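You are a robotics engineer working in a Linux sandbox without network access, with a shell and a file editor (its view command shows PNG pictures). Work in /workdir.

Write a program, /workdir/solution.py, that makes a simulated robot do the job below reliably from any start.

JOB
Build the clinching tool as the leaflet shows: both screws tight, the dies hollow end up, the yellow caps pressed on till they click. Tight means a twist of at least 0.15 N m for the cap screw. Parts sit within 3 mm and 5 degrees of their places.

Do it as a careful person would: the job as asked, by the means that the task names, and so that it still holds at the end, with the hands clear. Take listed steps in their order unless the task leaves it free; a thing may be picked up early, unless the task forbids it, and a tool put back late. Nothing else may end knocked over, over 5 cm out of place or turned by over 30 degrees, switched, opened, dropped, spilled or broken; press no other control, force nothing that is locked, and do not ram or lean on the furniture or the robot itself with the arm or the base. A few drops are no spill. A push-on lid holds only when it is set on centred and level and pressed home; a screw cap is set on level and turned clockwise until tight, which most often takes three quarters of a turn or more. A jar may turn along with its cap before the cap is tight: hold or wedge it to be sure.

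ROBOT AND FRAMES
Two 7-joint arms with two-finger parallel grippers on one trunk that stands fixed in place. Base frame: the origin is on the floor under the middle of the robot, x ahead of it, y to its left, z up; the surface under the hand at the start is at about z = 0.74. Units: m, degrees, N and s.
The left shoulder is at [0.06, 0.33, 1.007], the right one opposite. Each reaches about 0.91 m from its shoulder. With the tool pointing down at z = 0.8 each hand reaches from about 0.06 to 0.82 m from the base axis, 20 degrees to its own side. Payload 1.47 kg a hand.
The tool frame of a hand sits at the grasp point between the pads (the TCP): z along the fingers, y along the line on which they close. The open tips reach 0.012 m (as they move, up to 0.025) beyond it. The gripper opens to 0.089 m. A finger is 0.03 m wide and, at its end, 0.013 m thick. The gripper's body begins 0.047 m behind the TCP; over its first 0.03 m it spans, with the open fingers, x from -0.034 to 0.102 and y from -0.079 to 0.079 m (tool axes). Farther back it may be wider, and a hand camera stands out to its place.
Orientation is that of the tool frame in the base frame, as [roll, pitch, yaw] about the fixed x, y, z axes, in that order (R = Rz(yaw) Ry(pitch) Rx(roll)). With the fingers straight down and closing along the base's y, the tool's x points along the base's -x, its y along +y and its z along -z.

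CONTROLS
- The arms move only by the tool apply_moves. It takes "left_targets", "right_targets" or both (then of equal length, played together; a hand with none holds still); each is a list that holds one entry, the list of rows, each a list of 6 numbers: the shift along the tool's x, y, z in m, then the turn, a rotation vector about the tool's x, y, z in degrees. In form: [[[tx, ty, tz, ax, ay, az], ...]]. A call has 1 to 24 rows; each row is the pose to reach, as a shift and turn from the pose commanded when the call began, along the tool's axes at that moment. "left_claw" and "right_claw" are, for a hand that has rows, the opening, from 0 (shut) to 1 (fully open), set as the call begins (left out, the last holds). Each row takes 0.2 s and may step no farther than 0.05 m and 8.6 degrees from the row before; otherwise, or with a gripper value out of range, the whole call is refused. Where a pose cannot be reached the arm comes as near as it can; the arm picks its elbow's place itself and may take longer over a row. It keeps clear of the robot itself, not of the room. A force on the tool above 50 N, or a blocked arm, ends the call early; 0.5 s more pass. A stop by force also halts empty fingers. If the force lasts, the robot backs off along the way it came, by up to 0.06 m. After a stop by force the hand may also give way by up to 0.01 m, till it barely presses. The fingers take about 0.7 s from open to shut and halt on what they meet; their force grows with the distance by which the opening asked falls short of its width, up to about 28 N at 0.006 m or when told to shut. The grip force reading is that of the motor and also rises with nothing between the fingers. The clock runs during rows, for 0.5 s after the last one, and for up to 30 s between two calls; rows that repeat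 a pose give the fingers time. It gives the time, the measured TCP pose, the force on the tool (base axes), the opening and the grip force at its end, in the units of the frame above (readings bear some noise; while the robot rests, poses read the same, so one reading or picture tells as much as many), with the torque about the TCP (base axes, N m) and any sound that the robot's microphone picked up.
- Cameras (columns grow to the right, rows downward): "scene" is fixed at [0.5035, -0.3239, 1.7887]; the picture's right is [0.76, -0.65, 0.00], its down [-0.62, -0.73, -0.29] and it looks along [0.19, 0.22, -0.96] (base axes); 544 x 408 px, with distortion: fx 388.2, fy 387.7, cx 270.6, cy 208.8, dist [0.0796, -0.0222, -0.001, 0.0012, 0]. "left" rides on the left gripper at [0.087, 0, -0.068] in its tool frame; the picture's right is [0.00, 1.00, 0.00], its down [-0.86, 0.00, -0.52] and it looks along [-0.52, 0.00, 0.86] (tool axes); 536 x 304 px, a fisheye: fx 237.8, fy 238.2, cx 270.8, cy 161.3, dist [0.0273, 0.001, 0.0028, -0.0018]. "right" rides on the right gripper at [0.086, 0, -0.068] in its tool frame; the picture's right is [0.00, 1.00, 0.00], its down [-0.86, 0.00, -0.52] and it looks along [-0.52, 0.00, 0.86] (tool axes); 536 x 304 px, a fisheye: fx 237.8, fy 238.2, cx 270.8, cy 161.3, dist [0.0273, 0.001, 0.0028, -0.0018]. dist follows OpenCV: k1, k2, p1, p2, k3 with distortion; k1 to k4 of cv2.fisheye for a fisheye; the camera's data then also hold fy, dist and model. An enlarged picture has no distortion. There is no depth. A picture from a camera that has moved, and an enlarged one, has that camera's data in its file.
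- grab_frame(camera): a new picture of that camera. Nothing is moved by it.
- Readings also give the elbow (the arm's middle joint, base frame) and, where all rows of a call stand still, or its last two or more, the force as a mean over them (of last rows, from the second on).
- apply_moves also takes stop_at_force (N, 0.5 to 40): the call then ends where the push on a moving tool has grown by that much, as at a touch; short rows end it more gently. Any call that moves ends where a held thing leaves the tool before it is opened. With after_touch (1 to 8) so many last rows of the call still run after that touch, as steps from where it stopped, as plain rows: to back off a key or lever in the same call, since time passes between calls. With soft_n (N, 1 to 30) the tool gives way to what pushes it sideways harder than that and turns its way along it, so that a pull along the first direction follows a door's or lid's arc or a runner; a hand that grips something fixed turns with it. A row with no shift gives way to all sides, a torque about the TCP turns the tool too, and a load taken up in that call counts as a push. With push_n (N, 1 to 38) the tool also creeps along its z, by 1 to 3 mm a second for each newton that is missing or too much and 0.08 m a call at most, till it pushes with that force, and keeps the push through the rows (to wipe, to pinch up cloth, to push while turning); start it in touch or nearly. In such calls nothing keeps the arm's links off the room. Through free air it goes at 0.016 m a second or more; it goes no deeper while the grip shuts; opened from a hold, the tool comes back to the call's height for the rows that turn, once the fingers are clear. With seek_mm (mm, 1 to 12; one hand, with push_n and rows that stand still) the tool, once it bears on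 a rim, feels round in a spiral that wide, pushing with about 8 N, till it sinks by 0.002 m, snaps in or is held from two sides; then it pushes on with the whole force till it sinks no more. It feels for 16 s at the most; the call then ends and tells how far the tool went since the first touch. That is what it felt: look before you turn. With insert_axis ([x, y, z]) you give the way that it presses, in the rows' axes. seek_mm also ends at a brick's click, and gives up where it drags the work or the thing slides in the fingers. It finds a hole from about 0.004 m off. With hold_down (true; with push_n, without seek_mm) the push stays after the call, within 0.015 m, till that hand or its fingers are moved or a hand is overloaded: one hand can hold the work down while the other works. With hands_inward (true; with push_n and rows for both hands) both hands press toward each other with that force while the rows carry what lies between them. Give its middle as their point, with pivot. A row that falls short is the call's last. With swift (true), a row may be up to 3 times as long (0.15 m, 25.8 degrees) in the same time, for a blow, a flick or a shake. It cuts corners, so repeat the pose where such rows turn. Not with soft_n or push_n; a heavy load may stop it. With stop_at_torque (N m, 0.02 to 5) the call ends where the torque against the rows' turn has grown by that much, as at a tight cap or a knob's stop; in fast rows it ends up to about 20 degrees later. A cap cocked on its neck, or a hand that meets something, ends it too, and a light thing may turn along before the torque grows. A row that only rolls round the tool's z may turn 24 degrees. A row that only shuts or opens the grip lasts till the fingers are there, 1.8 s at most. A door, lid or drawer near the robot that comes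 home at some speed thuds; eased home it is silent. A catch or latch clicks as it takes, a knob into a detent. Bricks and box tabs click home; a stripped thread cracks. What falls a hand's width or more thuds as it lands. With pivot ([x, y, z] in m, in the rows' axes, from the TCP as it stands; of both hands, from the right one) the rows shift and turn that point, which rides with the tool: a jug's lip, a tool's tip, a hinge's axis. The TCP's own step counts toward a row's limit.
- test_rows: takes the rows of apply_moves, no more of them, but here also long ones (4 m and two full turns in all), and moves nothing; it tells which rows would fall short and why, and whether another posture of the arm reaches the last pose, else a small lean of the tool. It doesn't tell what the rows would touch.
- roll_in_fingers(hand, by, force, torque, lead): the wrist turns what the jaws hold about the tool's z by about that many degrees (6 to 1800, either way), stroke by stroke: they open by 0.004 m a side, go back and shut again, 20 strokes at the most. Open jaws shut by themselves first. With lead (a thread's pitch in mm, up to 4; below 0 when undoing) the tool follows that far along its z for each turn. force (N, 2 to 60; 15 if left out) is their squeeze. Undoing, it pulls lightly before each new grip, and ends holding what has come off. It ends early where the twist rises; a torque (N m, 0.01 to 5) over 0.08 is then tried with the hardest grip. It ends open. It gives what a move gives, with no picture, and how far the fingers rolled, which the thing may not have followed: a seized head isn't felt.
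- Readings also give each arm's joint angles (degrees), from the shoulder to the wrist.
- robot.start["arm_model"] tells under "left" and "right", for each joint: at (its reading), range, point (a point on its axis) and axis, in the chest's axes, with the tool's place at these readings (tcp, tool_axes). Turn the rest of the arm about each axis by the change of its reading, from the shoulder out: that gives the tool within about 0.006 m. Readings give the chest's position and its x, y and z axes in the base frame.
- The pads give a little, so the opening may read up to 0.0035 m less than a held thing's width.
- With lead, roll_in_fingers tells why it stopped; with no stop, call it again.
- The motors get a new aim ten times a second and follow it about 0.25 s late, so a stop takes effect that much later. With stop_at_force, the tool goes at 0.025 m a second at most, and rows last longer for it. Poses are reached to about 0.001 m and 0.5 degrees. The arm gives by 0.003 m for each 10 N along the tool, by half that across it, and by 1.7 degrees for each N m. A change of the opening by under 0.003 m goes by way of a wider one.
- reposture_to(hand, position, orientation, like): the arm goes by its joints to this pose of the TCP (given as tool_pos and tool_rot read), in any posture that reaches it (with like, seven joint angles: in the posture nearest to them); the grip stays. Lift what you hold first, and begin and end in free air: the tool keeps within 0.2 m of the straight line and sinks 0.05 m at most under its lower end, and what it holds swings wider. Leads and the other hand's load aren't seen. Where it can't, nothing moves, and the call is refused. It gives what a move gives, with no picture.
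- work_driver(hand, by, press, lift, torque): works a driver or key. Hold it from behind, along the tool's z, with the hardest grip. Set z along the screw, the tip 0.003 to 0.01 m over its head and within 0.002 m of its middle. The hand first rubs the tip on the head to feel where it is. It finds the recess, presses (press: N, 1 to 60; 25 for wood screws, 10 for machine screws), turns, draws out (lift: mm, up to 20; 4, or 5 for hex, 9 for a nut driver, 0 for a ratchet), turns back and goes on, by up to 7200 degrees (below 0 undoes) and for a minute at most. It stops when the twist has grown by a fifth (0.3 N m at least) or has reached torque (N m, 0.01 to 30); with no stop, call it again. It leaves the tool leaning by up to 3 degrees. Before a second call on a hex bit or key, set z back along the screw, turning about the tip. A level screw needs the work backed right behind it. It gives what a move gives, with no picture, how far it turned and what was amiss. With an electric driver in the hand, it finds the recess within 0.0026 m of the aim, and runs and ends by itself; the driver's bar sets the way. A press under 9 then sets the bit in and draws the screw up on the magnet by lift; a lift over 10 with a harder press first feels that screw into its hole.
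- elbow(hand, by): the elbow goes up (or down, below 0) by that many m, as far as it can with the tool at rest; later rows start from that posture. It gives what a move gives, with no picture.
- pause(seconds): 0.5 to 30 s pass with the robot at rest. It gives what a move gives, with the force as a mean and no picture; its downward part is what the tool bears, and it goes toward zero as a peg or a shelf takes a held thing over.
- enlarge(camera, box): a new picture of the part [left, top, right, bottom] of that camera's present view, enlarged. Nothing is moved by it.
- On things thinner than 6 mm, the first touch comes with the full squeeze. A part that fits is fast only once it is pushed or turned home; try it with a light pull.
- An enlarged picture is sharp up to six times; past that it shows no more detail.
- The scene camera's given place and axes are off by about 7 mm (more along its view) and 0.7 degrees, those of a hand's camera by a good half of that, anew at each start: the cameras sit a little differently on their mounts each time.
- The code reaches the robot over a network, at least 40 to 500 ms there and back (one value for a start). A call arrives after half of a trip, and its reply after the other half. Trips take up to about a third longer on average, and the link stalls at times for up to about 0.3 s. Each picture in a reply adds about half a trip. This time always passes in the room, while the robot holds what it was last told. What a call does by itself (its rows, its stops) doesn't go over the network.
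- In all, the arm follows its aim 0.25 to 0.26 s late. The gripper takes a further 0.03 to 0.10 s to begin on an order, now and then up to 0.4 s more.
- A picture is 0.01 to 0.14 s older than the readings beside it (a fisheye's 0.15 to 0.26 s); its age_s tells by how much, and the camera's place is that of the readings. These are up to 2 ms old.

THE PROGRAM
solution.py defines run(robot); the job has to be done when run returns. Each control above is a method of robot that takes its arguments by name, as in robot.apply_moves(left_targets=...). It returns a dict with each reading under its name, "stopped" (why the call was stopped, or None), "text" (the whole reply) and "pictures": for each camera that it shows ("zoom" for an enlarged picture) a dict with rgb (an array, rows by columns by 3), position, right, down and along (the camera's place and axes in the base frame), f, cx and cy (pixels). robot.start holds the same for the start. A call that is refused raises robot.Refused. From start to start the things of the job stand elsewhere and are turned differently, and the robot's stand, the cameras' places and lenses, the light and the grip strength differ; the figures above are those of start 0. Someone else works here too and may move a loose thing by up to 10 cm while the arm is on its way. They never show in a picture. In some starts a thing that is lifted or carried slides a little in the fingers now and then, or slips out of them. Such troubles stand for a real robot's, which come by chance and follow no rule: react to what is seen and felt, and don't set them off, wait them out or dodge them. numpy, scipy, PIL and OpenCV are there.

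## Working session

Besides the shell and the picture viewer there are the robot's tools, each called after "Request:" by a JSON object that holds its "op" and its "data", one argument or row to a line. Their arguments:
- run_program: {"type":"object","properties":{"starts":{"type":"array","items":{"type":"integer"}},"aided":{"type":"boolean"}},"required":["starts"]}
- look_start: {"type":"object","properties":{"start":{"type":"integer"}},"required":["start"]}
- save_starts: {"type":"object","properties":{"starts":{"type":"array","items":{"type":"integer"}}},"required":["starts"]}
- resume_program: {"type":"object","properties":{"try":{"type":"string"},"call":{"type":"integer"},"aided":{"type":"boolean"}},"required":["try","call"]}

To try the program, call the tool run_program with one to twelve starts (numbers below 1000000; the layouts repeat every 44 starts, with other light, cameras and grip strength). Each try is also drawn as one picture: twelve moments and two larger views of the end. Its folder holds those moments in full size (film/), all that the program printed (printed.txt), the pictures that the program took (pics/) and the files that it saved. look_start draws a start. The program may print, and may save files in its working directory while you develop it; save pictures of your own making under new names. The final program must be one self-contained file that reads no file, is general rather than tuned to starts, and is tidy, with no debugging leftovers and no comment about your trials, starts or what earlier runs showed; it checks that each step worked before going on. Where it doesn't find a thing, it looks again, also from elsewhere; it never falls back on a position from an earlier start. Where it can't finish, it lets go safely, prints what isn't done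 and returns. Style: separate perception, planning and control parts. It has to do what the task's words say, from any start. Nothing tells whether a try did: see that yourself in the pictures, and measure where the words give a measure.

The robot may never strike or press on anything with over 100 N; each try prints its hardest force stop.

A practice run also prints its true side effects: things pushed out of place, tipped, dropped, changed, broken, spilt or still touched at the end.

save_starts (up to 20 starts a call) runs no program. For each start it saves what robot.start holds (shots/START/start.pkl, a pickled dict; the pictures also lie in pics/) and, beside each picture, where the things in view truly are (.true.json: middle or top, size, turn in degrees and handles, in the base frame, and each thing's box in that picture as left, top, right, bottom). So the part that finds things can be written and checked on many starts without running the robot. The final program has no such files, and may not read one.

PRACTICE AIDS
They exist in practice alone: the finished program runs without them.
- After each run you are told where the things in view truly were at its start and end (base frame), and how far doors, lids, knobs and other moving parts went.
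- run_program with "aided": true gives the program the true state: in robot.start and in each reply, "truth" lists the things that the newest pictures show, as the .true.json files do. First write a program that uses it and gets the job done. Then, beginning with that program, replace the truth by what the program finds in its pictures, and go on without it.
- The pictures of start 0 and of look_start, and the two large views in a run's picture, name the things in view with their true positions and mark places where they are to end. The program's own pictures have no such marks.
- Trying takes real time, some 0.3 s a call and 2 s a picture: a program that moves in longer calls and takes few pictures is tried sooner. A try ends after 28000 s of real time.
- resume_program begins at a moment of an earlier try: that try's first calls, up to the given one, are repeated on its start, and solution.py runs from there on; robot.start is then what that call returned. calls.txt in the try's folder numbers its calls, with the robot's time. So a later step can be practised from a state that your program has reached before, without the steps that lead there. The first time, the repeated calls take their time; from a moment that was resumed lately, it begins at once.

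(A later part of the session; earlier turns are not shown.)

```bash
cd /workdir && cat src/c_perception.py | tail -n +331; cat src/d_bench.py
```

```text
def inside(outline, points):
    """How far within a convex outline the points lie, in the plan."""
    inward = unit(np.roll(outline, -1, 0) - outline)[:, ::-1] * [-1, 1]
    return np.min(points[..., :2] @ inward.T - np.sum(outline * inward, 1), -1)


def resting(kind, roll, yaws, level):
    """Poses of a thing that lies on a level surface, with its middle over the frame's origin."""
    poses = turn("z", yaws) @ turn("x", roll)
    lift = level - mapped(turn("x", roll), kind.shape.hull)[:, 2].min()
    return shifted(poses, lift * UP - mapped(poses, kind.shape.centre) * [1, 1, 0])


class Clues:
    """The pixels that may show one more thing of a kind, on a level or at any height.
    Those behind which it may hide, and those beyond the bench, say nothing."""

    def __init__(self, kind, views, known, outline, level=np.inf):
        self.views, self.layers = views, []
        self.doubt = 0.1 if level < np.inf else 0.6         # counts like so many pictures against
        for view in views:
            plain = [thing for thing in known if thing.kind.deck and view.contains(view.project(thing.centre), -400)]
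            alike = view.silhouette([thing for thing in plain if thing.kind.colours[0] in kind.colours], 3)
            hidden = view.silhouette(plain, 3, level + 0.005)
            hidden |= view.silhouette([view.fingers, *set(known) - set(plain)], 3)
            likely = np.isin(view.labels, kind.colours) & ~alike
            strange = grown(GRAIN * view.edges[..., 0] > 0.7, 1) & ~view.drawing(plain, 3)
            if GREY in kind.colours:
                likely |= strange
            if kind.holds:      # in front of what has its colour, only edges give it away
                width = int(kind.holds[0].width / 2 * view.focal / (view.pose[2, 3] - TABLE_HEIGHT))
                likely |= alike & closed(strange, width)
                hidden |= view.beyond(outline)
            self.layers.append(np.int8(np.where(hidden, -1, closed(likely, 2))))

    def agreement(self, spots, offsets):
        """For each spot and each set of offsets from it, the share of those points that the clues bear out."""
        votes, voters = np.zeros((2, len(spots), offsets.shape[-3]))
        for view, layer in zip(self.views, self.layers):
            within = np.flatnonzero(view.contains(view.project(spots), -20))
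            for chunk in batches(within, 50000 // np.prod(offsets.shape[-3:-1])):
                pixels = view.project(spots[chunk, None, None] + (offsets if offsets.ndim == 3 else offsets[chunk]))
                vote = np.where(view.contains(pixels), view.at(layer, pixels), -1)
                votes[chunk] += np.sum(vote > 0, -1)
                voters[chunk] += np.sum(vote >= 0, -1)
        return votes / (voters + self.doubt * offsets.shape[-2])

    def spots(self, height, pitch, where, least):
        """The points of a level grid on which most of the pictures agree."""
        seen = (view.on_plane(np.argwhere(layer > 0)[:, ::-1], height) for view, layer in zip(self.views, self.layers))
        cells = np.unique(np.concatenate([np.unique(np.round(spots[:, :2] / pitch) @ [1, 1j]) for spots in seen]))
        spots = np.c_[cells.real * pitch, cells.imag * pitch, np.full(len(cells), height)]
        spots = spots[where(spots)]
        return spots[self.agreement(spots, np.zeros((1, 1, 3)))[:, 0] > least]


def guesses_at_rest(kind, clues, where, level):
    """Sets of poses at rest on a surface, at which the top of a thing of a kind would cover the clues."""
    shape = kind.shape
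    pitch = np.clip(shape.radius / 22, 0.002, 0.014)
    for roll in kind.rolls:
        span = 360 if roll % 180 else kind.period or 1
        stances = resting(kind, roll, np.arange(0, span, np.degrees(2 * pitch / shape.radius)), level)
        sky = axes(stances[0]).T @ UP
        tops = kind.coat[(kind.coat[:, 1] @ sky > 0.5) & ~shape.hides(kind.coat[:, 0], 1000 * sky), 0]
        tops = mapped(stances, tops[np.linspace(0, len(tops) - 1, 13).astype(int)])
        anchors = tops[:, np.argmin(np.linalg.norm(tops[0, :, :2], axis=1))]
        spots = clues.spots(anchors[0, 2], pitch, where, 0.6)
        spots = spots[::len(spots) * len(stances) // 150000 + 1]
        hull = mapped(stances[0], shape.hull)
        compass = mapped(turn("z", np.arange(0, 360, 45)), [1, 0, 0])
        beside = compass * (np.max(hull @ compass.T, 0)[:, None] + 0.012) + hull[:, 2].mean() * UP
        cover = clues.agreement(spots, tops - anchors[:, None]).ravel()
        margin = clues.agreement(spots, mapped(stances @ inverse(stances[0]), beside) - anchors[:, None]).ravel()
        best = np.argsort(0.5 * margin - cover)[:4000]
        spot, stance = np.divmod(best[cover[best] > 0.45], len(stances))
        if len(spot):
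            yield shifted(stances[stance], spots[spot] - anchors[stance])


def guesses_anyhow(kind, clues, where):
    """Sets of poses of any slant and height at which a thing of a kind would fill the clues, bred from random ones."""
    shape, chance = kind.shape, np.random.default_rng(0)
    pitch = np.clip(shape.radius / 10, 0.003, 0.008)
    spots = np.concatenate([clues.spots(TABLE_HEIGHT + rise, pitch, where, 0.63)
                            for rise in np.arange(0.005, 0.11 + shape.radius, pitch)])
    if not len(spots):
        return
    skin = kind.coat[chance.choice(len(kind.coat), 24, replace=False)]
    body, halo = skin[:, 0] - 0.002 * skin[:, 1], skin[:, 0] + 0.01 * skin[:, 1]
    poses = frame(chance.choice(spots, 15000), Rotation.random(15000, chance).as_matrix())
    poses = poses @ frame(-chance.choice(body, 15000))
    for spread in 1, 0.6, 0.35, 0.2:
        centres = mapped(poses, shape.centre)
        samples = np.stack([mapped(poses, body), mapped(poses, halo)], 1)
        merit = clues.agreement(centres, samples - centres[:, None, None]) @ [1, -0.5]
        merit -= 100 * np.maximum(TABLE_HEIGHT - np.minimum(samples[:, 0, :, 2].min(1), poses[:, 2, 3]), 0)
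        best = np.argsort(-merit)[:2000]
        merit = merit[best] + rough_scores(kind, poses[best], clues.views, 5)
        ends = mapped(poses[best], shape.hull[[0, -1]]).reshape(-1, 6)
        poses = np.repeat(poses[best[peaks(merit, ends, spread * shape.radius / 4, 60)]], 100, 0)
        twists = chance.normal(size=(len(poses), 6)) * spread * np.repeat([0.002 + shape.radius / 12, 12], 3)
        centres = mapped(poses, shape.centre) + twists[:, :3]
        poses = frame(centres, rotation(twists[:, 3:]) @ axes(poses)) @ frame(-shape.centre)
    yield poses


def peaks(scores, places, apart, count):
    """The indices of the best scores whose places are some way apart."""
    scores, chosen = scores.copy(), []
    while len(chosen) < count and scores.max() > -np.inf:
        chosen.append(np.argmax(scores))
        scores[np.linalg.norm(places - places[chosen[-1]], axis=1) < apart] = -np.inf
    return chosen


def rested(thing, level):
    """The pose nearest to a thing's own in which it lies still on a level surface."""
    up, rolls = axes(thing.pose).T @ UP, np.radians(thing.kind.rolls)
    side = unit(up * [not thing.kind.period, 1, 0] + [0, 1e-6, 0])
    ups = np.outer(np.sin(rolls), side) + np.outer(np.cos(rolls), UP)
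    pose = twisted(thing.pose, np.r_[0, 0, 0, swing(axes(thing.pose) @ ups[np.argmax(ups @ up)], UP)], thing.centre)
    return shifted(pose, (level - mapped(pose, thing.kind.shape.hull)[:, 2].min()) * UP)


def end_for_end(thing):
    middle = origin(thing.kind.deck.pose) if thing.kind.deck else thing.kind.shape.centre
    return Thing(thing.kind, thing.pose @ frame(2 * middle) @ turn("x", 180))


def faced(thing, views, others):
    """A thing, or the same end for end if the pictures show its hollow or its shank on the other side."""
    def net(thing):
        score, shown = support(thing, views, others)
        return (score - 0.45) * shown

    if thing.kind in (DIE, CAP):
        views = [view for view in views if abs(z_axis(thing.pose) @ unit(origin(view.pose) - thing.centre)) > 0.55]
    elif thing.kind is not PLATE:
        return thing
    return end_for_end(thing) if net(end_for_end(thing)) > net(thing) + 0.04 else thing


def shunt(thing, views):
    """Moves a slab along its length to where its ends match best. Its sides look the same all along."""
    if thing.kind.deck:
        poses = thing.pose @ frame(np.outer(np.linspace(-0.2, 0.2, 61), [thing.kind.shape.radius, 0, 0]))
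        thing.pose = poses[np.argmax(rough_scores(thing.kind, poses, views, 1.5, 400))]


def slide(thing, views, others, level):
    """A copy of a thing, laid on a surface and fitted there."""
    thing = Thing(thing.kind, rested(thing, level))
    reach = max(0.002, thing.kind.shape.radius / 30)
    climb(thing, views, [reach, reach, 0, 0, 0, np.degrees(reach / thing.kind.shape.radius)], 120, (5, 3, 1.5))
    shunt(thing, views)
    refine(thing, views, others, [0.005, 0.005, 1e-5, 0.001, 0.001, 10], (3, 2, 2))
    return faced(thing, views, others)


def loosen(thing, views, others):
    """A copy of a thing, fitted with its height and its slant left free."""
    radius, results = thing.kind.shape.radius, []
    sway = min(10, np.degrees(0.012 / radius))
    for reach, blurs in (0.4, (1.5, 1.5, 1.5)), (1, (5, 5, 3, 3, 1.5)):
        free = Thing(thing.kind, thing.pose)
        climb(free, views, reach * np.array([0.002, 0.002, 0.001 + radius / 20, sway, sway, 3]), 300, blurs)
        shunt(free, views)
        refine(free, views, others, [0.005, 0.005, 0.003, sway, sway, 10], (3, 2, 2))
        results.append((evidence(free, views, others), free))
    return faced(ranked(results)[0][1], views, others)


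def settle(thing, views, others, level):
    """The best fit near a rough pose: at rest on the surface, the other way round, or leaning on something."""
    merit = partial(evidence, views=views, others=others)
    best = slide(thing, views, others, level)
    if thing.kind in (SCREW, PILLAR):
        best = max(best, slide(end_for_end(best), views, others, level), key=merit)
    if thing.kind.holds and len(views) > 1:
        free = loosen(thing if merit(thing) > 0.8 * merit(best) else best, views, others)
        if merit(free) > 1.1 * merit(best):
            return free
    return best


def showing(views, thing):
    near = [view for view in views if view.contains(view.project(thing.centre), -40)]
    return near[::len(near) // 7 + 1]


def rated(thing, views, known, outline):
    """How credible a thing is that has just been found, and the thing."""
    near = showing(views, thing)
    score, shown = support(thing, near, known)
    if thing.kind.holds:
        score *= min(1, shown / 0.5) * isolation(thing, near, known, outline) * possibility(thing, known)
        score *= inside(outline, mapped(thing.pose, thing.kind.balance * UP)) > -0.01
    return score, thing


def shortlist(kind, guesses, views, count):
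    """The things, some from each set of poses, that match the edges best."""
    rough = []
    for poses in guesses:
        scores = rough_scores(kind, poses, views, 3 if kind.shape.radius > 0.04 else 1.5)
        rough += [(scores[best], Thing(kind, poses[best]))
                  for best in peaks(scores, mapped(poses, kind.shape.centre), 0.25 * kind.shape.radius, count)]
    rough = ranked(rough)[:count + 2 * len(kind.rolls)]
    return [thing for score, thing in rough if score > max(0.05, 0.4 * rough[0][0])]


def search_at_rest(kind, views, known, outline, where, level):
    """The most credible thing of a kind on a level surface, rated."""
    views = [view for view in views if where(view.footprint(level)).any()]
    if not views:
        return 0.0, None
    guesses = guesses_at_rest(kind, Clues(kind, views, known, outline, level), where, level)
    rough = ranked(rated(slide(thing, showing(views, thing), known, level), views, known, outline)
                   for thing in shortlist(kind, guesses, views, 4))
    results = [(0.0, None)]
    for _, thing in rough[:4]:
        if results[-1][0] < SURE:
            results.append(rated(settle(thing, showing(views, thing), known, level), views, known, outline))
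    return ranked(results)[0]


def search_anyhow(kind, views, known, outline, where):
    """The most credible thing of a kind that leans on others or is stuck in them, rated."""
    rough = shortlist(kind, guesses_anyhow(kind, Clues(kind, views, known, outline), where), views, 6)
    if kind in (SCREW, PILLAR):
        rough += [end_for_end(thing) for thing in rough[:3]]
    fits = [loosen(thing, showing(views, thing), known) for thing in rough]
    return ranked([(0.0, None)] + [rated(thing, views, known, outline) for thing in fits])[0]


def ranked(scored):
    return sorted(scored, key=lambda entry: -entry[0])


def calibrate(base, views, others, passes):
    """Finds the base's pose and how each camera truly sits, from views of the base from several places."""
    cameras = list(dict.fromkeys(view.camera for view in views))
    prior = np.diag(np.r_[0.02, 0.02, 0.00002, 0.01, 0.01, 5, np.tile([0.004] * 3 + [0.4] * 3, len(cameras))] ** -2.0)
    for reaches in passes:
        mounts = [np.r_[origin(camera.mount), rotation_vector(axes(camera.mount))] for camera in cameras]
        normal, target = prior.copy(), -prior @ np.concatenate([np.zeros(6), *mounts])
        for view in views:
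            seen = Thing(BASE, base.pose)
            information = refine(seen, [view], others, [0.01, 0.01, 0.01, 1.5, 1.5, 3], reaches)
            if quality(seen, [view], others) < 0.45:
                continue
            offset = np.r_[seen.centre - base.centre, rotation_vector(axes(seen.pose) @ axes(base.pose).T)]
            # A camera that sits otherwise than assumed shows the base moved the opposite way.
            lever = np.radians(np.cross(np.eye(3), base.centre - origin(view.pose))).T
            mounting = np.block([[np.eye(3), lever], [np.zeros((3, 3)), np.eye(3)]])
            mounting = mounting @ np.kron(np.eye(2), axes(view.pose))
            design = np.zeros((6, len(prior)))
            column = 6 + 6 * cameras.index(view.camera)
            design[:, :6], design[:, column:column + 6] = np.eye(6), -mounting
            jitter = mounting @ np.diag(np.repeat([0.00015, 0.02], 3) ** 2) @ mounting.T
            weight = information @ np.linalg.inv(np.eye(6) + jitter @ information)
            normal += design.T @ weight @ design
            target += design.T @ weight @ offset
        step = np.linalg.solve(normal, target)
        base.pose = twisted(base.pose, step[:6], base.centre)
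        for camera, change in zip(cameras, step[6:].reshape(-1, 6)):
            camera.mount = camera.mount @ frame(change[:3], rotation(change[3:]))


class Bench:
    """What is known of the things on the bench."""

    def __init__(self, outline, things=()):
        self.outline, self.things = outline, list(things)
        self.vacancy = None         # the seat that is being filled, as the thing that belongs there

    def all(self, kind):
        return [thing for thing in self.things if thing.kind is kind]

    def others(self, *things):
        return [thing for thing in self.things if thing not in things]

    def covers(self, spots):
        return inside(self.outline, spots) > 0.005

    def surfaces(self):
        """The levels on which things can lie, each with a test of which spots it covers."""
        def over(thing, spots):
            deck = thing.kind.deck
            return np.all(abs(mapped(inverse(thing.pose @ deck.pose), spots))[..., :2] < deck.half[:2], -1)

        yield TABLE_HEIGHT, self.covers
        for thing in self.things:
            if thing.kind.deck and thing.kind.deck.half[2] > 0.004 and tilt(thing.pose) < 3:
                yield mapped(thing.pose, thing.kind.deck.hull)[:, 2].max(), partial(over, thing)

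    def candidates(self, kind, views, hint):
        """Things of a kind that the pictures may show, rated; the plainer explanations first."""
        if self.vacancy and self.vacancy.kind is kind and (seen := self.find_on_seat(kind, self.vacancy.pose, views)):
            yield quality(seen, views, self.things) - 0.15, seen
        for level, where in self.surfaces():
            yield search_at_rest(kind, views, self.things, self.outline, where, level)
            if not kind.holds:
                return
        if hint:
            score, thing = rated(loosen(hint, views, self.things), views, self.things, self.outline)
            yield 0.9 * score, thing
        score, thing = search_anyhow(kind, views, self.things, self.outline, self.covers)
        yield 0.85 * score, thing

    def discover(self, kind, views, hint=None):
        """Looks in the pictures for one more thing of a kind, and notes it."""
        best, found = LIKELY, None
        for score, thing in self.candidates(kind, views, hint):
            if score > best:
                best, found = score, thing
            if best > SURE:
                break
        if found:
            shown = support(found, showing(views, found), self.things)[1]
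            found.doubtful = best < SURE or tilt(found.pose) > 60 or shown < 1.5
            self.things.append(found)
        return found

    def complete(self, views, kinds=KINDS):
        """Looks in the pictures for all that is missing."""
        for kind in kinds:
            while len(self.all(kind)) < kind.count and self.discover(kind, views):
                pass

    def level_under(self, thing):
        foot = thing.hull[:, 2].min()
        levels = [level for level, where in self.surfaces() if level < foot + 0.005 and where(thing.centre)]
        return max(levels, default=TABLE_HEIGHT)

    def track(self, thing, views):
        """Fits a thing anew where it was. False if the pictures say that it is not there."""
        others, level = self.others(thing), self.level_under(thing)
        at_rest = rested(thing, level)
        if rows_needed(thing.pose, at_rest, 0.0035, 0.5) > 1:       # it leans on or stands in something
            score, seen = refit(thing, views, others, [(thing.pose, [0.001, 0.001, 0.0005, 1, 1, 2], 0)])
        else:
            score, seen = refit(thing, views, others, [(at_rest, [0.003, 0.003, 1e-5, 0.001, 0.001, 5], 0)])
            if score < SURE:
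                afresh = settle(thing, views, others, level)
                if quality(afresh, views, others) > score + 0.05:
                    score, seen = quality(afresh, views, others), afresh
        if score > POSSIBLE:
            thing.pose = faced(seen, views, others).pose
        return score > POSSIBLE

    def find_on_seat(self, kind, seat, views, *ignored):
        """The thing of a kind that is on a seat or stuck over it, if the pictures show one."""
        others, spread = self.others(*ignored), [0.003 if kind is BLOCK else 0.0003, 0.0003, 0.004, 0.3, 0.3, 1]
        rises = 0, -0.003, 0.003, 0.006, 0.01, 0.015
        seeds = [(shifted(seat, rise * UP), spread, 0.04 * bool(rise)) for rise in rises]
        score, seen = refit(Thing(kind, seat), views, others, seeds, seat)
        return faced(seen, views, others) if score > LIKELY else None

    def question(self, views):
        """Marks the loose things that the pictures contradict."""
        for thing in self.things:
            score, shown = support(thing, views, self.others(thing))
            thing.doubtful |= thing.loose and shown > 0.5 and score < LIKELY


def fit_in_hand(thing, view, others):
    """Finds where a held thing sits in the fingers, between which it may have slid down or turned."""
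    across, down = view.tool[:3, 1], way_in(view.tool)
    pads = frame(mapped(view.tool, 0.018 * UP), np.stack([np.cross(across, down), across, down], 1))
    slips = [(frame((0, 0, slid)), 0.04) for slid in (0.003, -0.003, 0.006, 0.01, 0.015)]
    slips += [(frame((aside, 0, 0)), 0.08 + 20 * abs(aside)) for aside in (0.003, -0.003, 0.006, -0.006, 0.01, -0.01)]
    slips += [(turn("y", pitch), 0.06) for pitch in (5, -5, 12, -12, 25, -25)]
    firm, sliding = ([0.0004, 0.0003, play, 0.3, 2, 0.5] for play in (0.001, 0.003))
    seeds = [(thing.pose, firm, 0)]
    seeds += [(pads @ slip @ inverse(pads) @ thing.pose, sliding, handicap) for slip, handicap in slips]
    if thing.kind.period:
        seeds += [(pose, firm, 0.06) for pose in thing.pose @ turn("z", [5, -5, 12, -12, 21, -21, 30, -30])]
    score, seen = refit(thing, [view], others, seeds, pads)
    if score > POSSIBLE:
        thing.pose = seen.pose
    return score
```

```bash
cd /workdir && cat src/e_planning.py
```

```text
# ======================================================================================
# Planning: where a hand can go, how it takes hold of a thing, and from where it looks
# ======================================================================================

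JAW_PLAY = 0.006            # between an open pad and the thing
HEADROOM = 0.02
MOST_LEAN, MOST_SPIN = 56, 140


class Relief:
    """The heights of the bench and its things on a grid. What is above it can be lowered straight to there."""

    CELL, CORNER, SIZE = 0.002, (0.0, -1.2), (700, 1200)

    def __init__(self, things):
        self.things = things
        self.height = np.full(self.SIZE, TABLE_HEIGHT, np.float32)
        self._widened = {}
        for thing in things:
            low = np.maximum(self._cell(thing.hull.min(0) - self.CELL), 0)
            high = np.add(self._cell(thing.hull.max(0) + self.CELL), 1)
            window = self.height[low[0]:high[0], low[1]:high[1]]
            plan = (np.indices(window.shape).reshape(2, -1).T + low) * self.CELL + self.CORNER
            back, sky = inverse(thing.pose), thing.centre + 1000 * UP
            for solid in thing.kind.shape.solids:
                enter, leave = solid.crossing(mapped(back, np.pad(plan, [(0, 0), (0, 1)])), mapped(back, sky), -0.0002)
                np.maximum(window, np.where(leave > enter, leave * sky[2], 0).reshape(window.shape), out=window)

    def _cell(self, points):
        return [((points[..., k] - self.CORNER[k]) / self.CELL + 0.5).astype(np.int32) for k in (0, 1)]

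    def _under(self, grid, points):
        row, column = self._cell(points)
        return grid.take(row * self.SIZE[1] + column, mode="clip")

    def lift(self, points, margin):
        """By how much each set of points must rise to clear all that is within a margin beside it."""
        if margin not in self._widened:
            disc = cv2.getStructuringElement(cv2.MORPH_ELLIPSE, (2 * round(margin / self.CELL) + 1,) * 2)
            self._widened[margin] = cv2.dilate(self.height, disc)
        return np.max(self._under(self._widened[margin], points) - points[..., 2], -1)

    def free_radius(self, spots):
        distance = cv2.distanceTransform(np.uint8(self.height < TABLE_HEIGHT + 0.001), cv2.DIST_L2, 5)
        return self._under(distance, spots) * self.CELL


@lru_cache(maxsize=None)
def probes(width):
    """Points on a gripper that is open for a width: on its pads, on its knuckles and on the rest."""
    gap = min(width + 2 * JAW_PLAY, FULL_GAP)
    boxes = gripper(gap)
    pads = np.concatenate([box.creases(0.004)[:, 0] for box in boxes[:2]])
    pads = pads[pads[:, 2] > fingertip(gap) - 0.025] + (fingertip(width) - fingertip(gap)) * UP
    knuckles, body = (np.concatenate([part(spacing)[:, 0] for box in group for part in (box.creases, box.skin)])
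                      for group, spacing in ((boxes[:4], 0.012), (boxes[4:], 0.024)))
    return pads, knuckles[knuckles[:, 2] < fingertip(gap) - 0.02], body


class Reach:
    """What one arm can reach with its elbow up."""

    def __init__(self, shoulder):
        self.shoulder = shoulder
        self.refused = []           # poses of the tool that the robot said it would fall short of

    def wrist(self, tools):
        """Where the wrist joint is, and how far the hand is spun from pointing its camera outward."""
        along = z_axis(tools)
        back = origin(tools) - 0.247 * along
        outward = unit((back - self.shoulder) * [1, 1, 0])
        outward = unit(outward - along * np.sum(outward * along, -1, keepdims=True))
        return back - 0.076 * outward, heading(np.einsum("...i,...ij->...j", outward, axes(tools)))

    def strain(self, tools, rise=0.0):
        """How awkward poses are, also when raised somewhat; infinite where they are out of reach."""
        wrist, spin = self.wrist(tools)
        lean = angle(z_axis(tools), -UP)
        spans = np.stack([np.linalg.norm(wrist + up * UP - self.shoulder, axis=-1) for up in (0, rise)])
        near, far = spans.min(0), spans.max(0)
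        stretch = np.maximum(far - 0.59, 0) + np.maximum(0.2 - near, 0)
        cost = (lean / 30) ** 2 + 0.4 * (spin / 100) ** 2 + stretch / 0.04
        possible = (lean < MOST_LEAN) & (abs(spin) < MOST_SPIN) & (near > 0.115) & (far < 0.634)
        for pose in self.refused:
            alike = np.einsum("...ij,ij->...", axes(tools), axes(pose)) > 1 + 2 * np.cos(np.radians(25))
            possible &= ~alike | (np.linalg.norm(origin(tools) - origin(pose), axis=-1) > 0.1)
        return np.where(possible, cost, np.inf)

    def bulk(self, tools, width):
        """Points on the gripper's body and under the wrist."""
        housing = np.concatenate([0.055 * circle(0.055, 0.025) - 0.03 * UP, 0.03 * circle(0.03, 0.025) - 0.06 * UP])
        return np.concatenate([mapped(tools, probes(width)[2]), self.wrist(tools)[0][..., None, :] + housing], -2)

    def course(self, start, end):
        """Poses on an arc round the shoulder, a row apart, that keep the hand's spin within its range."""
        def polar(tool):
            offset = origin(tool) - self.shoulder
            local = axes(turn("z", -heading(offset)) @ tool)
            lean = swing(-UP, local[:, 2])
            spin = heading(rotation(-lean) @ local[:, 0])
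            return np.r_[heading(offset), np.hypot(*offset[:2]), tool[2, 3], spin, lean]

        def poses(count):
            values = np.linspace(polar(start), polar(end), count + 1)
            local = frame(values[:, 1:3] @ [[1, 0, 0], [0, 0, 1]], rotation(values[:, 4:])) @ turn("z", values[:, 3])
            return shifted(turn("z", values[:, 0]) @ local @ turn("x", 180), self.shoulder * [1, 1, 0])

        fine = poses(40)
        return poses(max(1, int(np.ceil(40 * rows_needed(fine[:-1], fine[1:]).max()))))

    def flight(self, relief, start, end, width, load=np.zeros((0, 3))):
        """A course that keeps above everything. The load is a cloud of points in the tool's axes."""
        poses = self.course(start, end)
        points = np.concatenate([self.bulk(poses, width), mapped(poses, np.concatenate([*probes(width)[:2], load]))], 1)
        lifts = relief.lift(points, 0.026)
        for thing in relief.things:
            if thing.loose:     # it may have been moved since it was seen
                near = np.linalg.norm((points - thing.centre)[..., :2], axis=-1) < 0.1 + thing.kind.shape.radius / 2
                lifts = np.maximum(lifts, np.max(np.where(near, thing.hull[:, 2].max() - points[..., 2] - 0.01, -1), 1))
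        needed = poses[:, 2, 3] + np.maximum(lifts + HEADROOM, 0)
        poses[:, 2, 3] = np.minimum(np.maximum.accumulate(needed), np.maximum.accumulate(needed[::-1])[::-1])
        return np.concatenate([poses, end[None]])


def rows_needed(start, end, stride=0.042, sweep=7.6):
    turned = np.linalg.norm(rotation_vector(axes(inverse(start) @ end)), axis=-1)
    return np.maximum(np.linalg.norm(origin(end) - origin(start), axis=-1) / stride, turned / sweep)


SIGHT = unit(np.array([-0.37, 0.0, 0.93]))      # the middle of the camera's view past the open fingers


def viewpoints(reach, relief, start, point, distance, direction=-UP, spin=None):
    """Poses for a look at a point, roughly along a direction, with their costs; the best first."""
    spins, tilts, ranges = combinations(np.arange(-120, 121, 20), np.arange(-40, 56, 8), [1, 1.2, 1.45])
    tools = turn("z", heading(point - reach.shoulder) + spins) @ turn("x", 180) @ turn("y", tilts)
    sight = axes(tools) @ SIGHT
    tools = shifted(tools, point - distance * ranges[:, None] * sight - axes(tools) @ CAMERA_PLACE)
    points = np.concatenate([reach.bulk(tools, FULL_GAP), mapped(tools, probes(FULL_GAP)[0])], 1)
    cost = 0.5 * reach.strain(tools) + angle(sight, direction) / 12 + 4 * (ranges - 1)
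    cost += rows_needed(start, tools) / 25 if spin is None else abs(spins - spin) / 25
    cost[relief.lift(points, 0.026) > -HEADROOM] = np.inf
    return [(cost[i], tools[i]) for i in np.argsort(cost) if np.isfinite(cost[i])]


@dataclass
class Grasps:
    """Ways to hold a kind of thing, one per row."""
    tools: np.ndarray           # the tool's pose in the thing's axes
    widths: np.ndarray
    bearings: np.ndarray        # how long a stretch of it lies well within the pads
    levers: np.ndarray          # from the middle of that stretch to the centre of gravity, in the tool's axes

    def __getitem__(self, index):
        return Grasps(self.tools[index], self.widths[index], self.bearings[index], self.levers[index])


@lru_cache(maxsize=None)
def grasps_of(kind):
    found = []
    cloud = kind.shape.cloud[::len(kind.shape.cloud) // 500 + 1].astype(np.float32)
    for hold in kind.holds:
        tip, length = fingertip(hold.width), hold.top - hold.bottom
        heights = hold.bottom + length * ticks(length, max(0.004, length / 7))
        pitch, height, across, depth = combinations(np.arange(-170, 181, 10), heights,
                                                    [-0.011, -0.005, 0, 0.005, 0.011], [0.003, 0.006, 0.0095])
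        tools = frame(np.outer(height, UP)) @ turn("y", pitch) @ turn("x", 180)
        tools = tools @ frame(np.c_[-across, 0 * across, depth - tip])
        line = mapped(inverse(tools), np.outer(hold.bottom + length * ticks(length, 0.001), UP))
        off_middle = abs(line - (tip - PAD_LENGTH / 2) * UP)
        within = np.minimum(PAD_WIDTH / 2 - off_middle[..., 0], PAD_LENGTH / 2 - off_middle[..., 2])
        share = np.clip(within / 0.004, 0, 1)
        bearings = share.mean(1) * length * (2 if hold.flat else 1)
        middles = np.sum(share[..., None] * line, 1) / share.sum(1, keepdims=True)
        for base in hold.frames:
            back = inverse(base @ tools)
            x, y, z = np.moveaxis(mapped(back.astype(np.float32), cloud), -1, 0)
            in_a_finger = (abs(y) > hold.width / 2 + 0.001) & (abs(x) < PAD_WIDTH / 2 + 0.003) & (z < tip + 0.003)
            keep = ~np.any(in_a_finger | (z < -0.038), 1) & (bearings > 0.0024)
            levers = mapped(back, kind.balance * UP) - middles
            found.append([(base @ tools)[keep], np.full(keep.sum(), hold.width), bearings[keep], levers[keep]])
    return Grasps(*map(np.concatenate, zip(*found)))


def twins(kind, pose):
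    """The poses in which a thing looks the same and that differ for a hand."""
    if kind.period:
        return pose @ turn("z", np.arange(0, 360, kind.period))
    if abs(z_axis(pose)[2]) > 0.9:
        return pose @ turn("z", np.arange(0, 360, 30))
    return pose @ turn("z", heading(axes(pose).T @ UP) + np.array([0, 180]))


def grasp_costs(reach, relief, kind, grasps, poses, rise, slack=0.0):
    """The cost of each grasp (rows) on a thing in each of some poses (columns); infinite where it won't do."""
    costs = np.full((len(grasps.widths), len(poses)), np.inf)
    upright = z_axis(grasps.tools) @ poses[:, 2, :3].T < -np.cos(np.radians(MOST_LEAN))
    for width in np.unique(grasps.widths):
        pads, knuckles, _ = probes(width)
        for pairs in batches(np.argwhere(upright & (grasps.widths == width)[:, None]), 400):
            some = grasps[pairs[:, 0]]
            tools = poses[pairs[:, 1]] @ some.tools
            torque = kind.weight * np.sum(np.cross(some.levers, [0, 1, 0]) * tools[:, 2, :3], 1)
            lift = relief.lift(mapped(tools, pads), 0.002)
            cost = reach.strain(tools, rise) + (torque / (6 * some.bearings)) ** 2 + 2 * tools[:, 2, 1] ** 2
            cost += np.where(lift < slack - 0.0012, 400 * np.maximum(lift + 0.004, 0), np.inf)
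            live = np.isfinite(cost)
            fingers, bulk = mapped(tools[live], knuckles), reach.bulk(tools[live], width)
            tight = np.maximum(relief.lift(fingers, 0.004), relief.lift(bulk, 0.012)) > slack - 0.004
            close = np.maximum(relief.lift(fingers, 0.012), relief.lift(bulk, 0.026)) > -0.01
            costs[tuple(pairs[live].T)] = np.where(tight, np.inf, cost[live] + close)
    return costs


def holding_costs(grasps):
    """Firm grasps with the thing on the tool's axis cost least."""
    off_axis = abs(origin(inverse(grasps.tools))[:, 0]) * z_axis(grasps.tools)[:, 2] ** 8
    return 0.012 / np.minimum(grasps.bearings, 0.03) + 25 * off_axis


def staging_poses(reaches, relief, outline, thing, rolls):
    """Poses on free spots of the bench in which a thing may be set down."""
    spots = np.column_stack(combinations(np.arange(0.25, 0.9, 0.02), np.arange(-0.7, 0.7, 0.02), 0))
    room = np.minimum(relief.free_radius(spots), inside(outline, spots) - 0.02) - thing.kind.shape.radius
    spots, room = spots[room > 0.015], room[room > 0.015]
    if not len(spots):
        return
    distances = np.stack([np.linalg.norm((spots - reach.shoulder)[:, :2], axis=1) for reach in reaches])
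    stretch = (np.maximum(abs(distances - 0.5) - 0.08, 0) / 0.07) ** 2
    crowding = 40 * np.maximum(0.1 - room, 0)
    errand = 2 * np.linalg.norm((spots - thing.centre)[:, :2], axis=1)
    for index in sorted({np.argmin(crowding + stretch.sum(0)), *np.argmin(crowding + errand + stretch, 1)}):
        for roll in rolls:
            yaws = np.arange(0, 360 if roll else thing.kind.period or 1, 45)
            yield from shifted(resting(thing.kind, roll, yaws, TABLE_HEIGHT), spots[index])


@dataclass
class Move:
    """A pick and a place by one arm."""
    cost: float
    arm: int = 0
    grasp: Grasps = None
    pick: np.ndarray = None     # the tool's pose
    goal: np.ndarray = None     # the thing's pose at the end
    seated: bool = False        # the goal is its seat, not a stop on the way


def plan_move(reaches, bench, thing, seat=None, slack=0.0):
    """The next move that takes a thing toward a seat or, without one, out of the way."""
    kind, grasps, relief = thing.kind, grasps_of(thing.kind), Relief(bench.others(thing))
    holding = holding_costs(grasps)

    def end(pose, slack=0.0):
        poses = twins(kind, pose)
        costs = np.stack([grasp_costs(reach, relief, kind, grasps, poses, 0.06, slack) for reach in reaches])
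        return costs.min(2), np.int8(costs.argmin(2)), poses

    def cheapest(first, last, seated=False):
        costs = first[0] + last[0] + holding
        best = np.unravel_index(costs.argmin(), costs.shape)
        grasp = grasps[best[1]]
        return Move(costs[best], best[0], grasp, first[2][first[1][best]] @ grasp.tools, last[2][last[1][best]], seated)

    here, stops = end(thing.pose), [] if seat is None else [(end(seat, slack), 0)]
    moves = [cheapest(here, stops[0][0], True) if stops else Move(np.inf)]
    if moves[0].cost > 6 and np.isfinite(here[0]).any():
        rolls = [roll for roll in kind.stages if roll < max(100, tilt(thing.pose))]
        for pose in sorted(staging_poses(reaches, relief, bench.outline, thing, rolls), key=tilt):
            stage = end(pose)
            onward = tilt(pose) / 30 if seat is None else min(cheapest(stage, stop).cost + rest for stop, rest in stops)
            if tilt(pose) < tilt(thing.pose) - 20:      # any such step toward upright is a gain
                onward = min(onward, 30 + tilt(pose) / 10)
            stops.append((stage, onward + 3))
            moves.append(cheapest(here, stage))
            moves[-1].cost += onward + 3
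    return min(moves, key=lambda move: move.cost)


def find_obstacle(reaches, bench, thing, seat, slack):
    """A loose thing that keeps another from being taken to its seat; the other itself if there is none."""
    def distance(other):
        gaps = np.linalg.norm(other.hull[:, None, :2] - np.r_[thing.hull, [origin(seat)]][:, :2], axis=-1)
        return gaps.min()

    near = sorted((other for other in bench.others(thing) if other.loose and other.kind is not KEY), key=distance)
    for count, other in enumerate(near[:4], 1):
        if distance(other) > 0.12:
            break
        if np.isfinite(plan_move(reaches, Bench(bench.outline, bench.others(*near[:count])), thing, seat, slack).cost):
            return other
    return thing


def plan_setting_down(reach, bench, thing, grasp, rolls):
    """Poses in which a thing that is held can be set down, the best first."""
    relief = Relief(bench.others(thing))
    stages = staging_poses([reach], relief, bench.outline, thing, rolls)
    poses = [twin for pose in stages for twin in twins(thing.kind, pose)]
    costs = grasp_costs(reach, relief, thing.kind, grasp, np.reshape(poses, (-1, 4, 4)), 0.06)[0]
    return [poses[i] for i in np.argsort(costs) if np.isfinite(costs[i])]


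def presses_on(thing):
    """Ways to set the shut fingertips on a thing's top, as grasps of no width."""
    cloud = mapped(thing.pose, thing.kind.shape.cloud)
    off_balance = np.linalg.norm((cloud - mapped(thing.pose, thing.kind.balance * UP))[:, :2], axis=1)
    top = cloud[np.argmax(cloud[:, 2] - 0.1 * off_balance)]
    spins, leans = combinations(np.arange(0, 360, 15), [-40, -25, -10, 0, 10, 25, 40])
    edges = np.outer(np.sign(leans), [-0.013, 0, 0]) + fingertip(0) * UP
    tools = frame(top) @ turn("z", spins) @ turn("x", 180) @ turn("y", leans) @ frame(-edges)
    return Grasps(inverse(thing.pose) @ tools, np.zeros(len(tools)), np.ones(len(tools)), np.zeros((len(tools), 3)))


def plan_drag(reaches, bench, thing):
    """A stroke of the fingertips on a thing's top that draws it to where it is easier to grip."""
    kind, relief, presses = thing.kind, Relief(bench.others(thing)), presses_on(thing)
    cloud, moves = mapped(thing.pose, kind.shape.cloud), [Move(np.inf)]
    for shift in np.concatenate([length * circle(length, 1) for length in (0.02, 0.04, 0.07)]):
        poses = shifted(thing.pose, np.outer(np.linspace(0, 1, 5), shift))
        rubs = relief.lift(mapped(poses, kind.shape.cloud), 0)
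        if rubs.max() > max(rubs[0], 0) + 0.002 or inside(bench.outline, cloud + shift).min() < 0.04:
            continue
        costs = np.stack([grasp_costs(reach, relief, kind, presses, poses, 0.04).max(1) for reach in reaches])
        if np.isfinite(costs.min()):
            arm, best = np.unravel_index(costs.argmin(), costs.shape)
            gripping = min(grasp_costs(reach, relief, kind, grasps_of(kind), twins(kind, poses[-1]), 0.06).min()
                           for reach in reaches)
            crowding = np.mean([relief.lift((cloud + shift)[:, None], margin) > 0.003 for margin in (0.012, 0.026)])
            moves.append(Move(costs.min() + min(gripping, 30) + 10 * crowding, arm, presses[best],
                              thing.pose @ presses.tools[best], poses[-1]))
    return min(moves, key=lambda move: move.cost)


STROKE_STEP = 20


def stroke_costs(reach, relief, grasps, head, least=4):
    """The key's poses round a screw head, clockwise, and the costs (grasp, first pose, length) of strokes."""
    poses = frame(head) @ turn("z", -np.arange(0, 360, STROKE_STEP))
    single = grasp_costs(reach, relief, KEY, grasps, poses, 0.03)
    worst = np.maximum.accumulate(np.stack([np.roll(single, -k, 1) for k in range(13)], -1), -1)
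    worst[..., :least] = np.inf
    return poses, worst - 0.15 * np.arange(13)


def plan_key(reaches, bench, key, heads):
    """The arm and the grip on the key's handle with which it can be turned in each of the heads.
    The hand's camera should see the tip past the handle."""
    grasps, relief, poses = grasps_of(KEY), Relief(bench.others(key)), twins(KEY, key.pose)
    grasps = grasps[(grasps.widths == KEY.holds[0].width) & (angle(z_axis(grasps.tools), -UP) < 25)]
    handle, cameras = KEY.shape.solids[1], mapped(grasps.tools, CAMERA_PLACE)
    crossings = [handle.crossing(cameras, height * UP, 0) for height in (0.01, 0.02, 0.03)]
    hidden = [4, 2, 0.5] @ np.array([leave > enter for enter, leave in crossings])
    costs = np.stack([grasp_costs(reach, relief, KEY, grasps, poses, 0.07) + (holding_costs(grasps) + hidden)[:, None]
                      + sum(stroke_costs(reach, relief, grasps, head)[1].min((1, 2)) for head in heads)[:, None]
                      for reach in reaches])
    arm, grasp, twin = np.unravel_index(costs.argmin(), costs.shape)
    return Move(costs.min(), arm, grasps[grasp], poses[twin] @ grasps.tools[grasp], poses[twin], True)


def aligned(thing, goal):
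    """The goal, for a round thing spun so that it takes the least turning to get there."""
    if thing.kind.period:
        return goal
    return frame(origin(goal), rotation(swing(z_axis(thing.pose), z_axis(goal))) @ axes(thing.pose))


def aligned_twin(thing, goal):
    """Of a goal and its twin, the one that is turned most like the thing."""
    return min(twins(thing.kind, goal), key=lambda twin: angle(twin[:3, 0], thing.pose[:3, 0]))


def way_in(tool):
    """The direction in which an open hand comes down on a thing: downward, but along the pads."""
    return unit(tool[:3, 1] * tool[2, 1] - UP)


def stand_off(tool, grasp, thing, relief, headroom=0.025):
    """The pose over a grasp at which the open pads are above the thing and all that is near them.
    Pads that are under an overhang of the thing come and go along the tool's axis."""
    pads, back, way = mapped(tool, probes(grasp.widths)[0]), inverse(thing.pose), way_in(tool)
    if thing.kind.shape.hides(mapped(back, pads), mapped(back, origin(tool) - way)).any():
        way = z_axis(tool) / -tool[2, 2]
    return shifted(tool, -way * (max(relief.lift(pads, 0.014), 0.03) + headroom))


def jaw_gap(grasp):
    return grasp.widths + 2 * JAW_PLAY
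```

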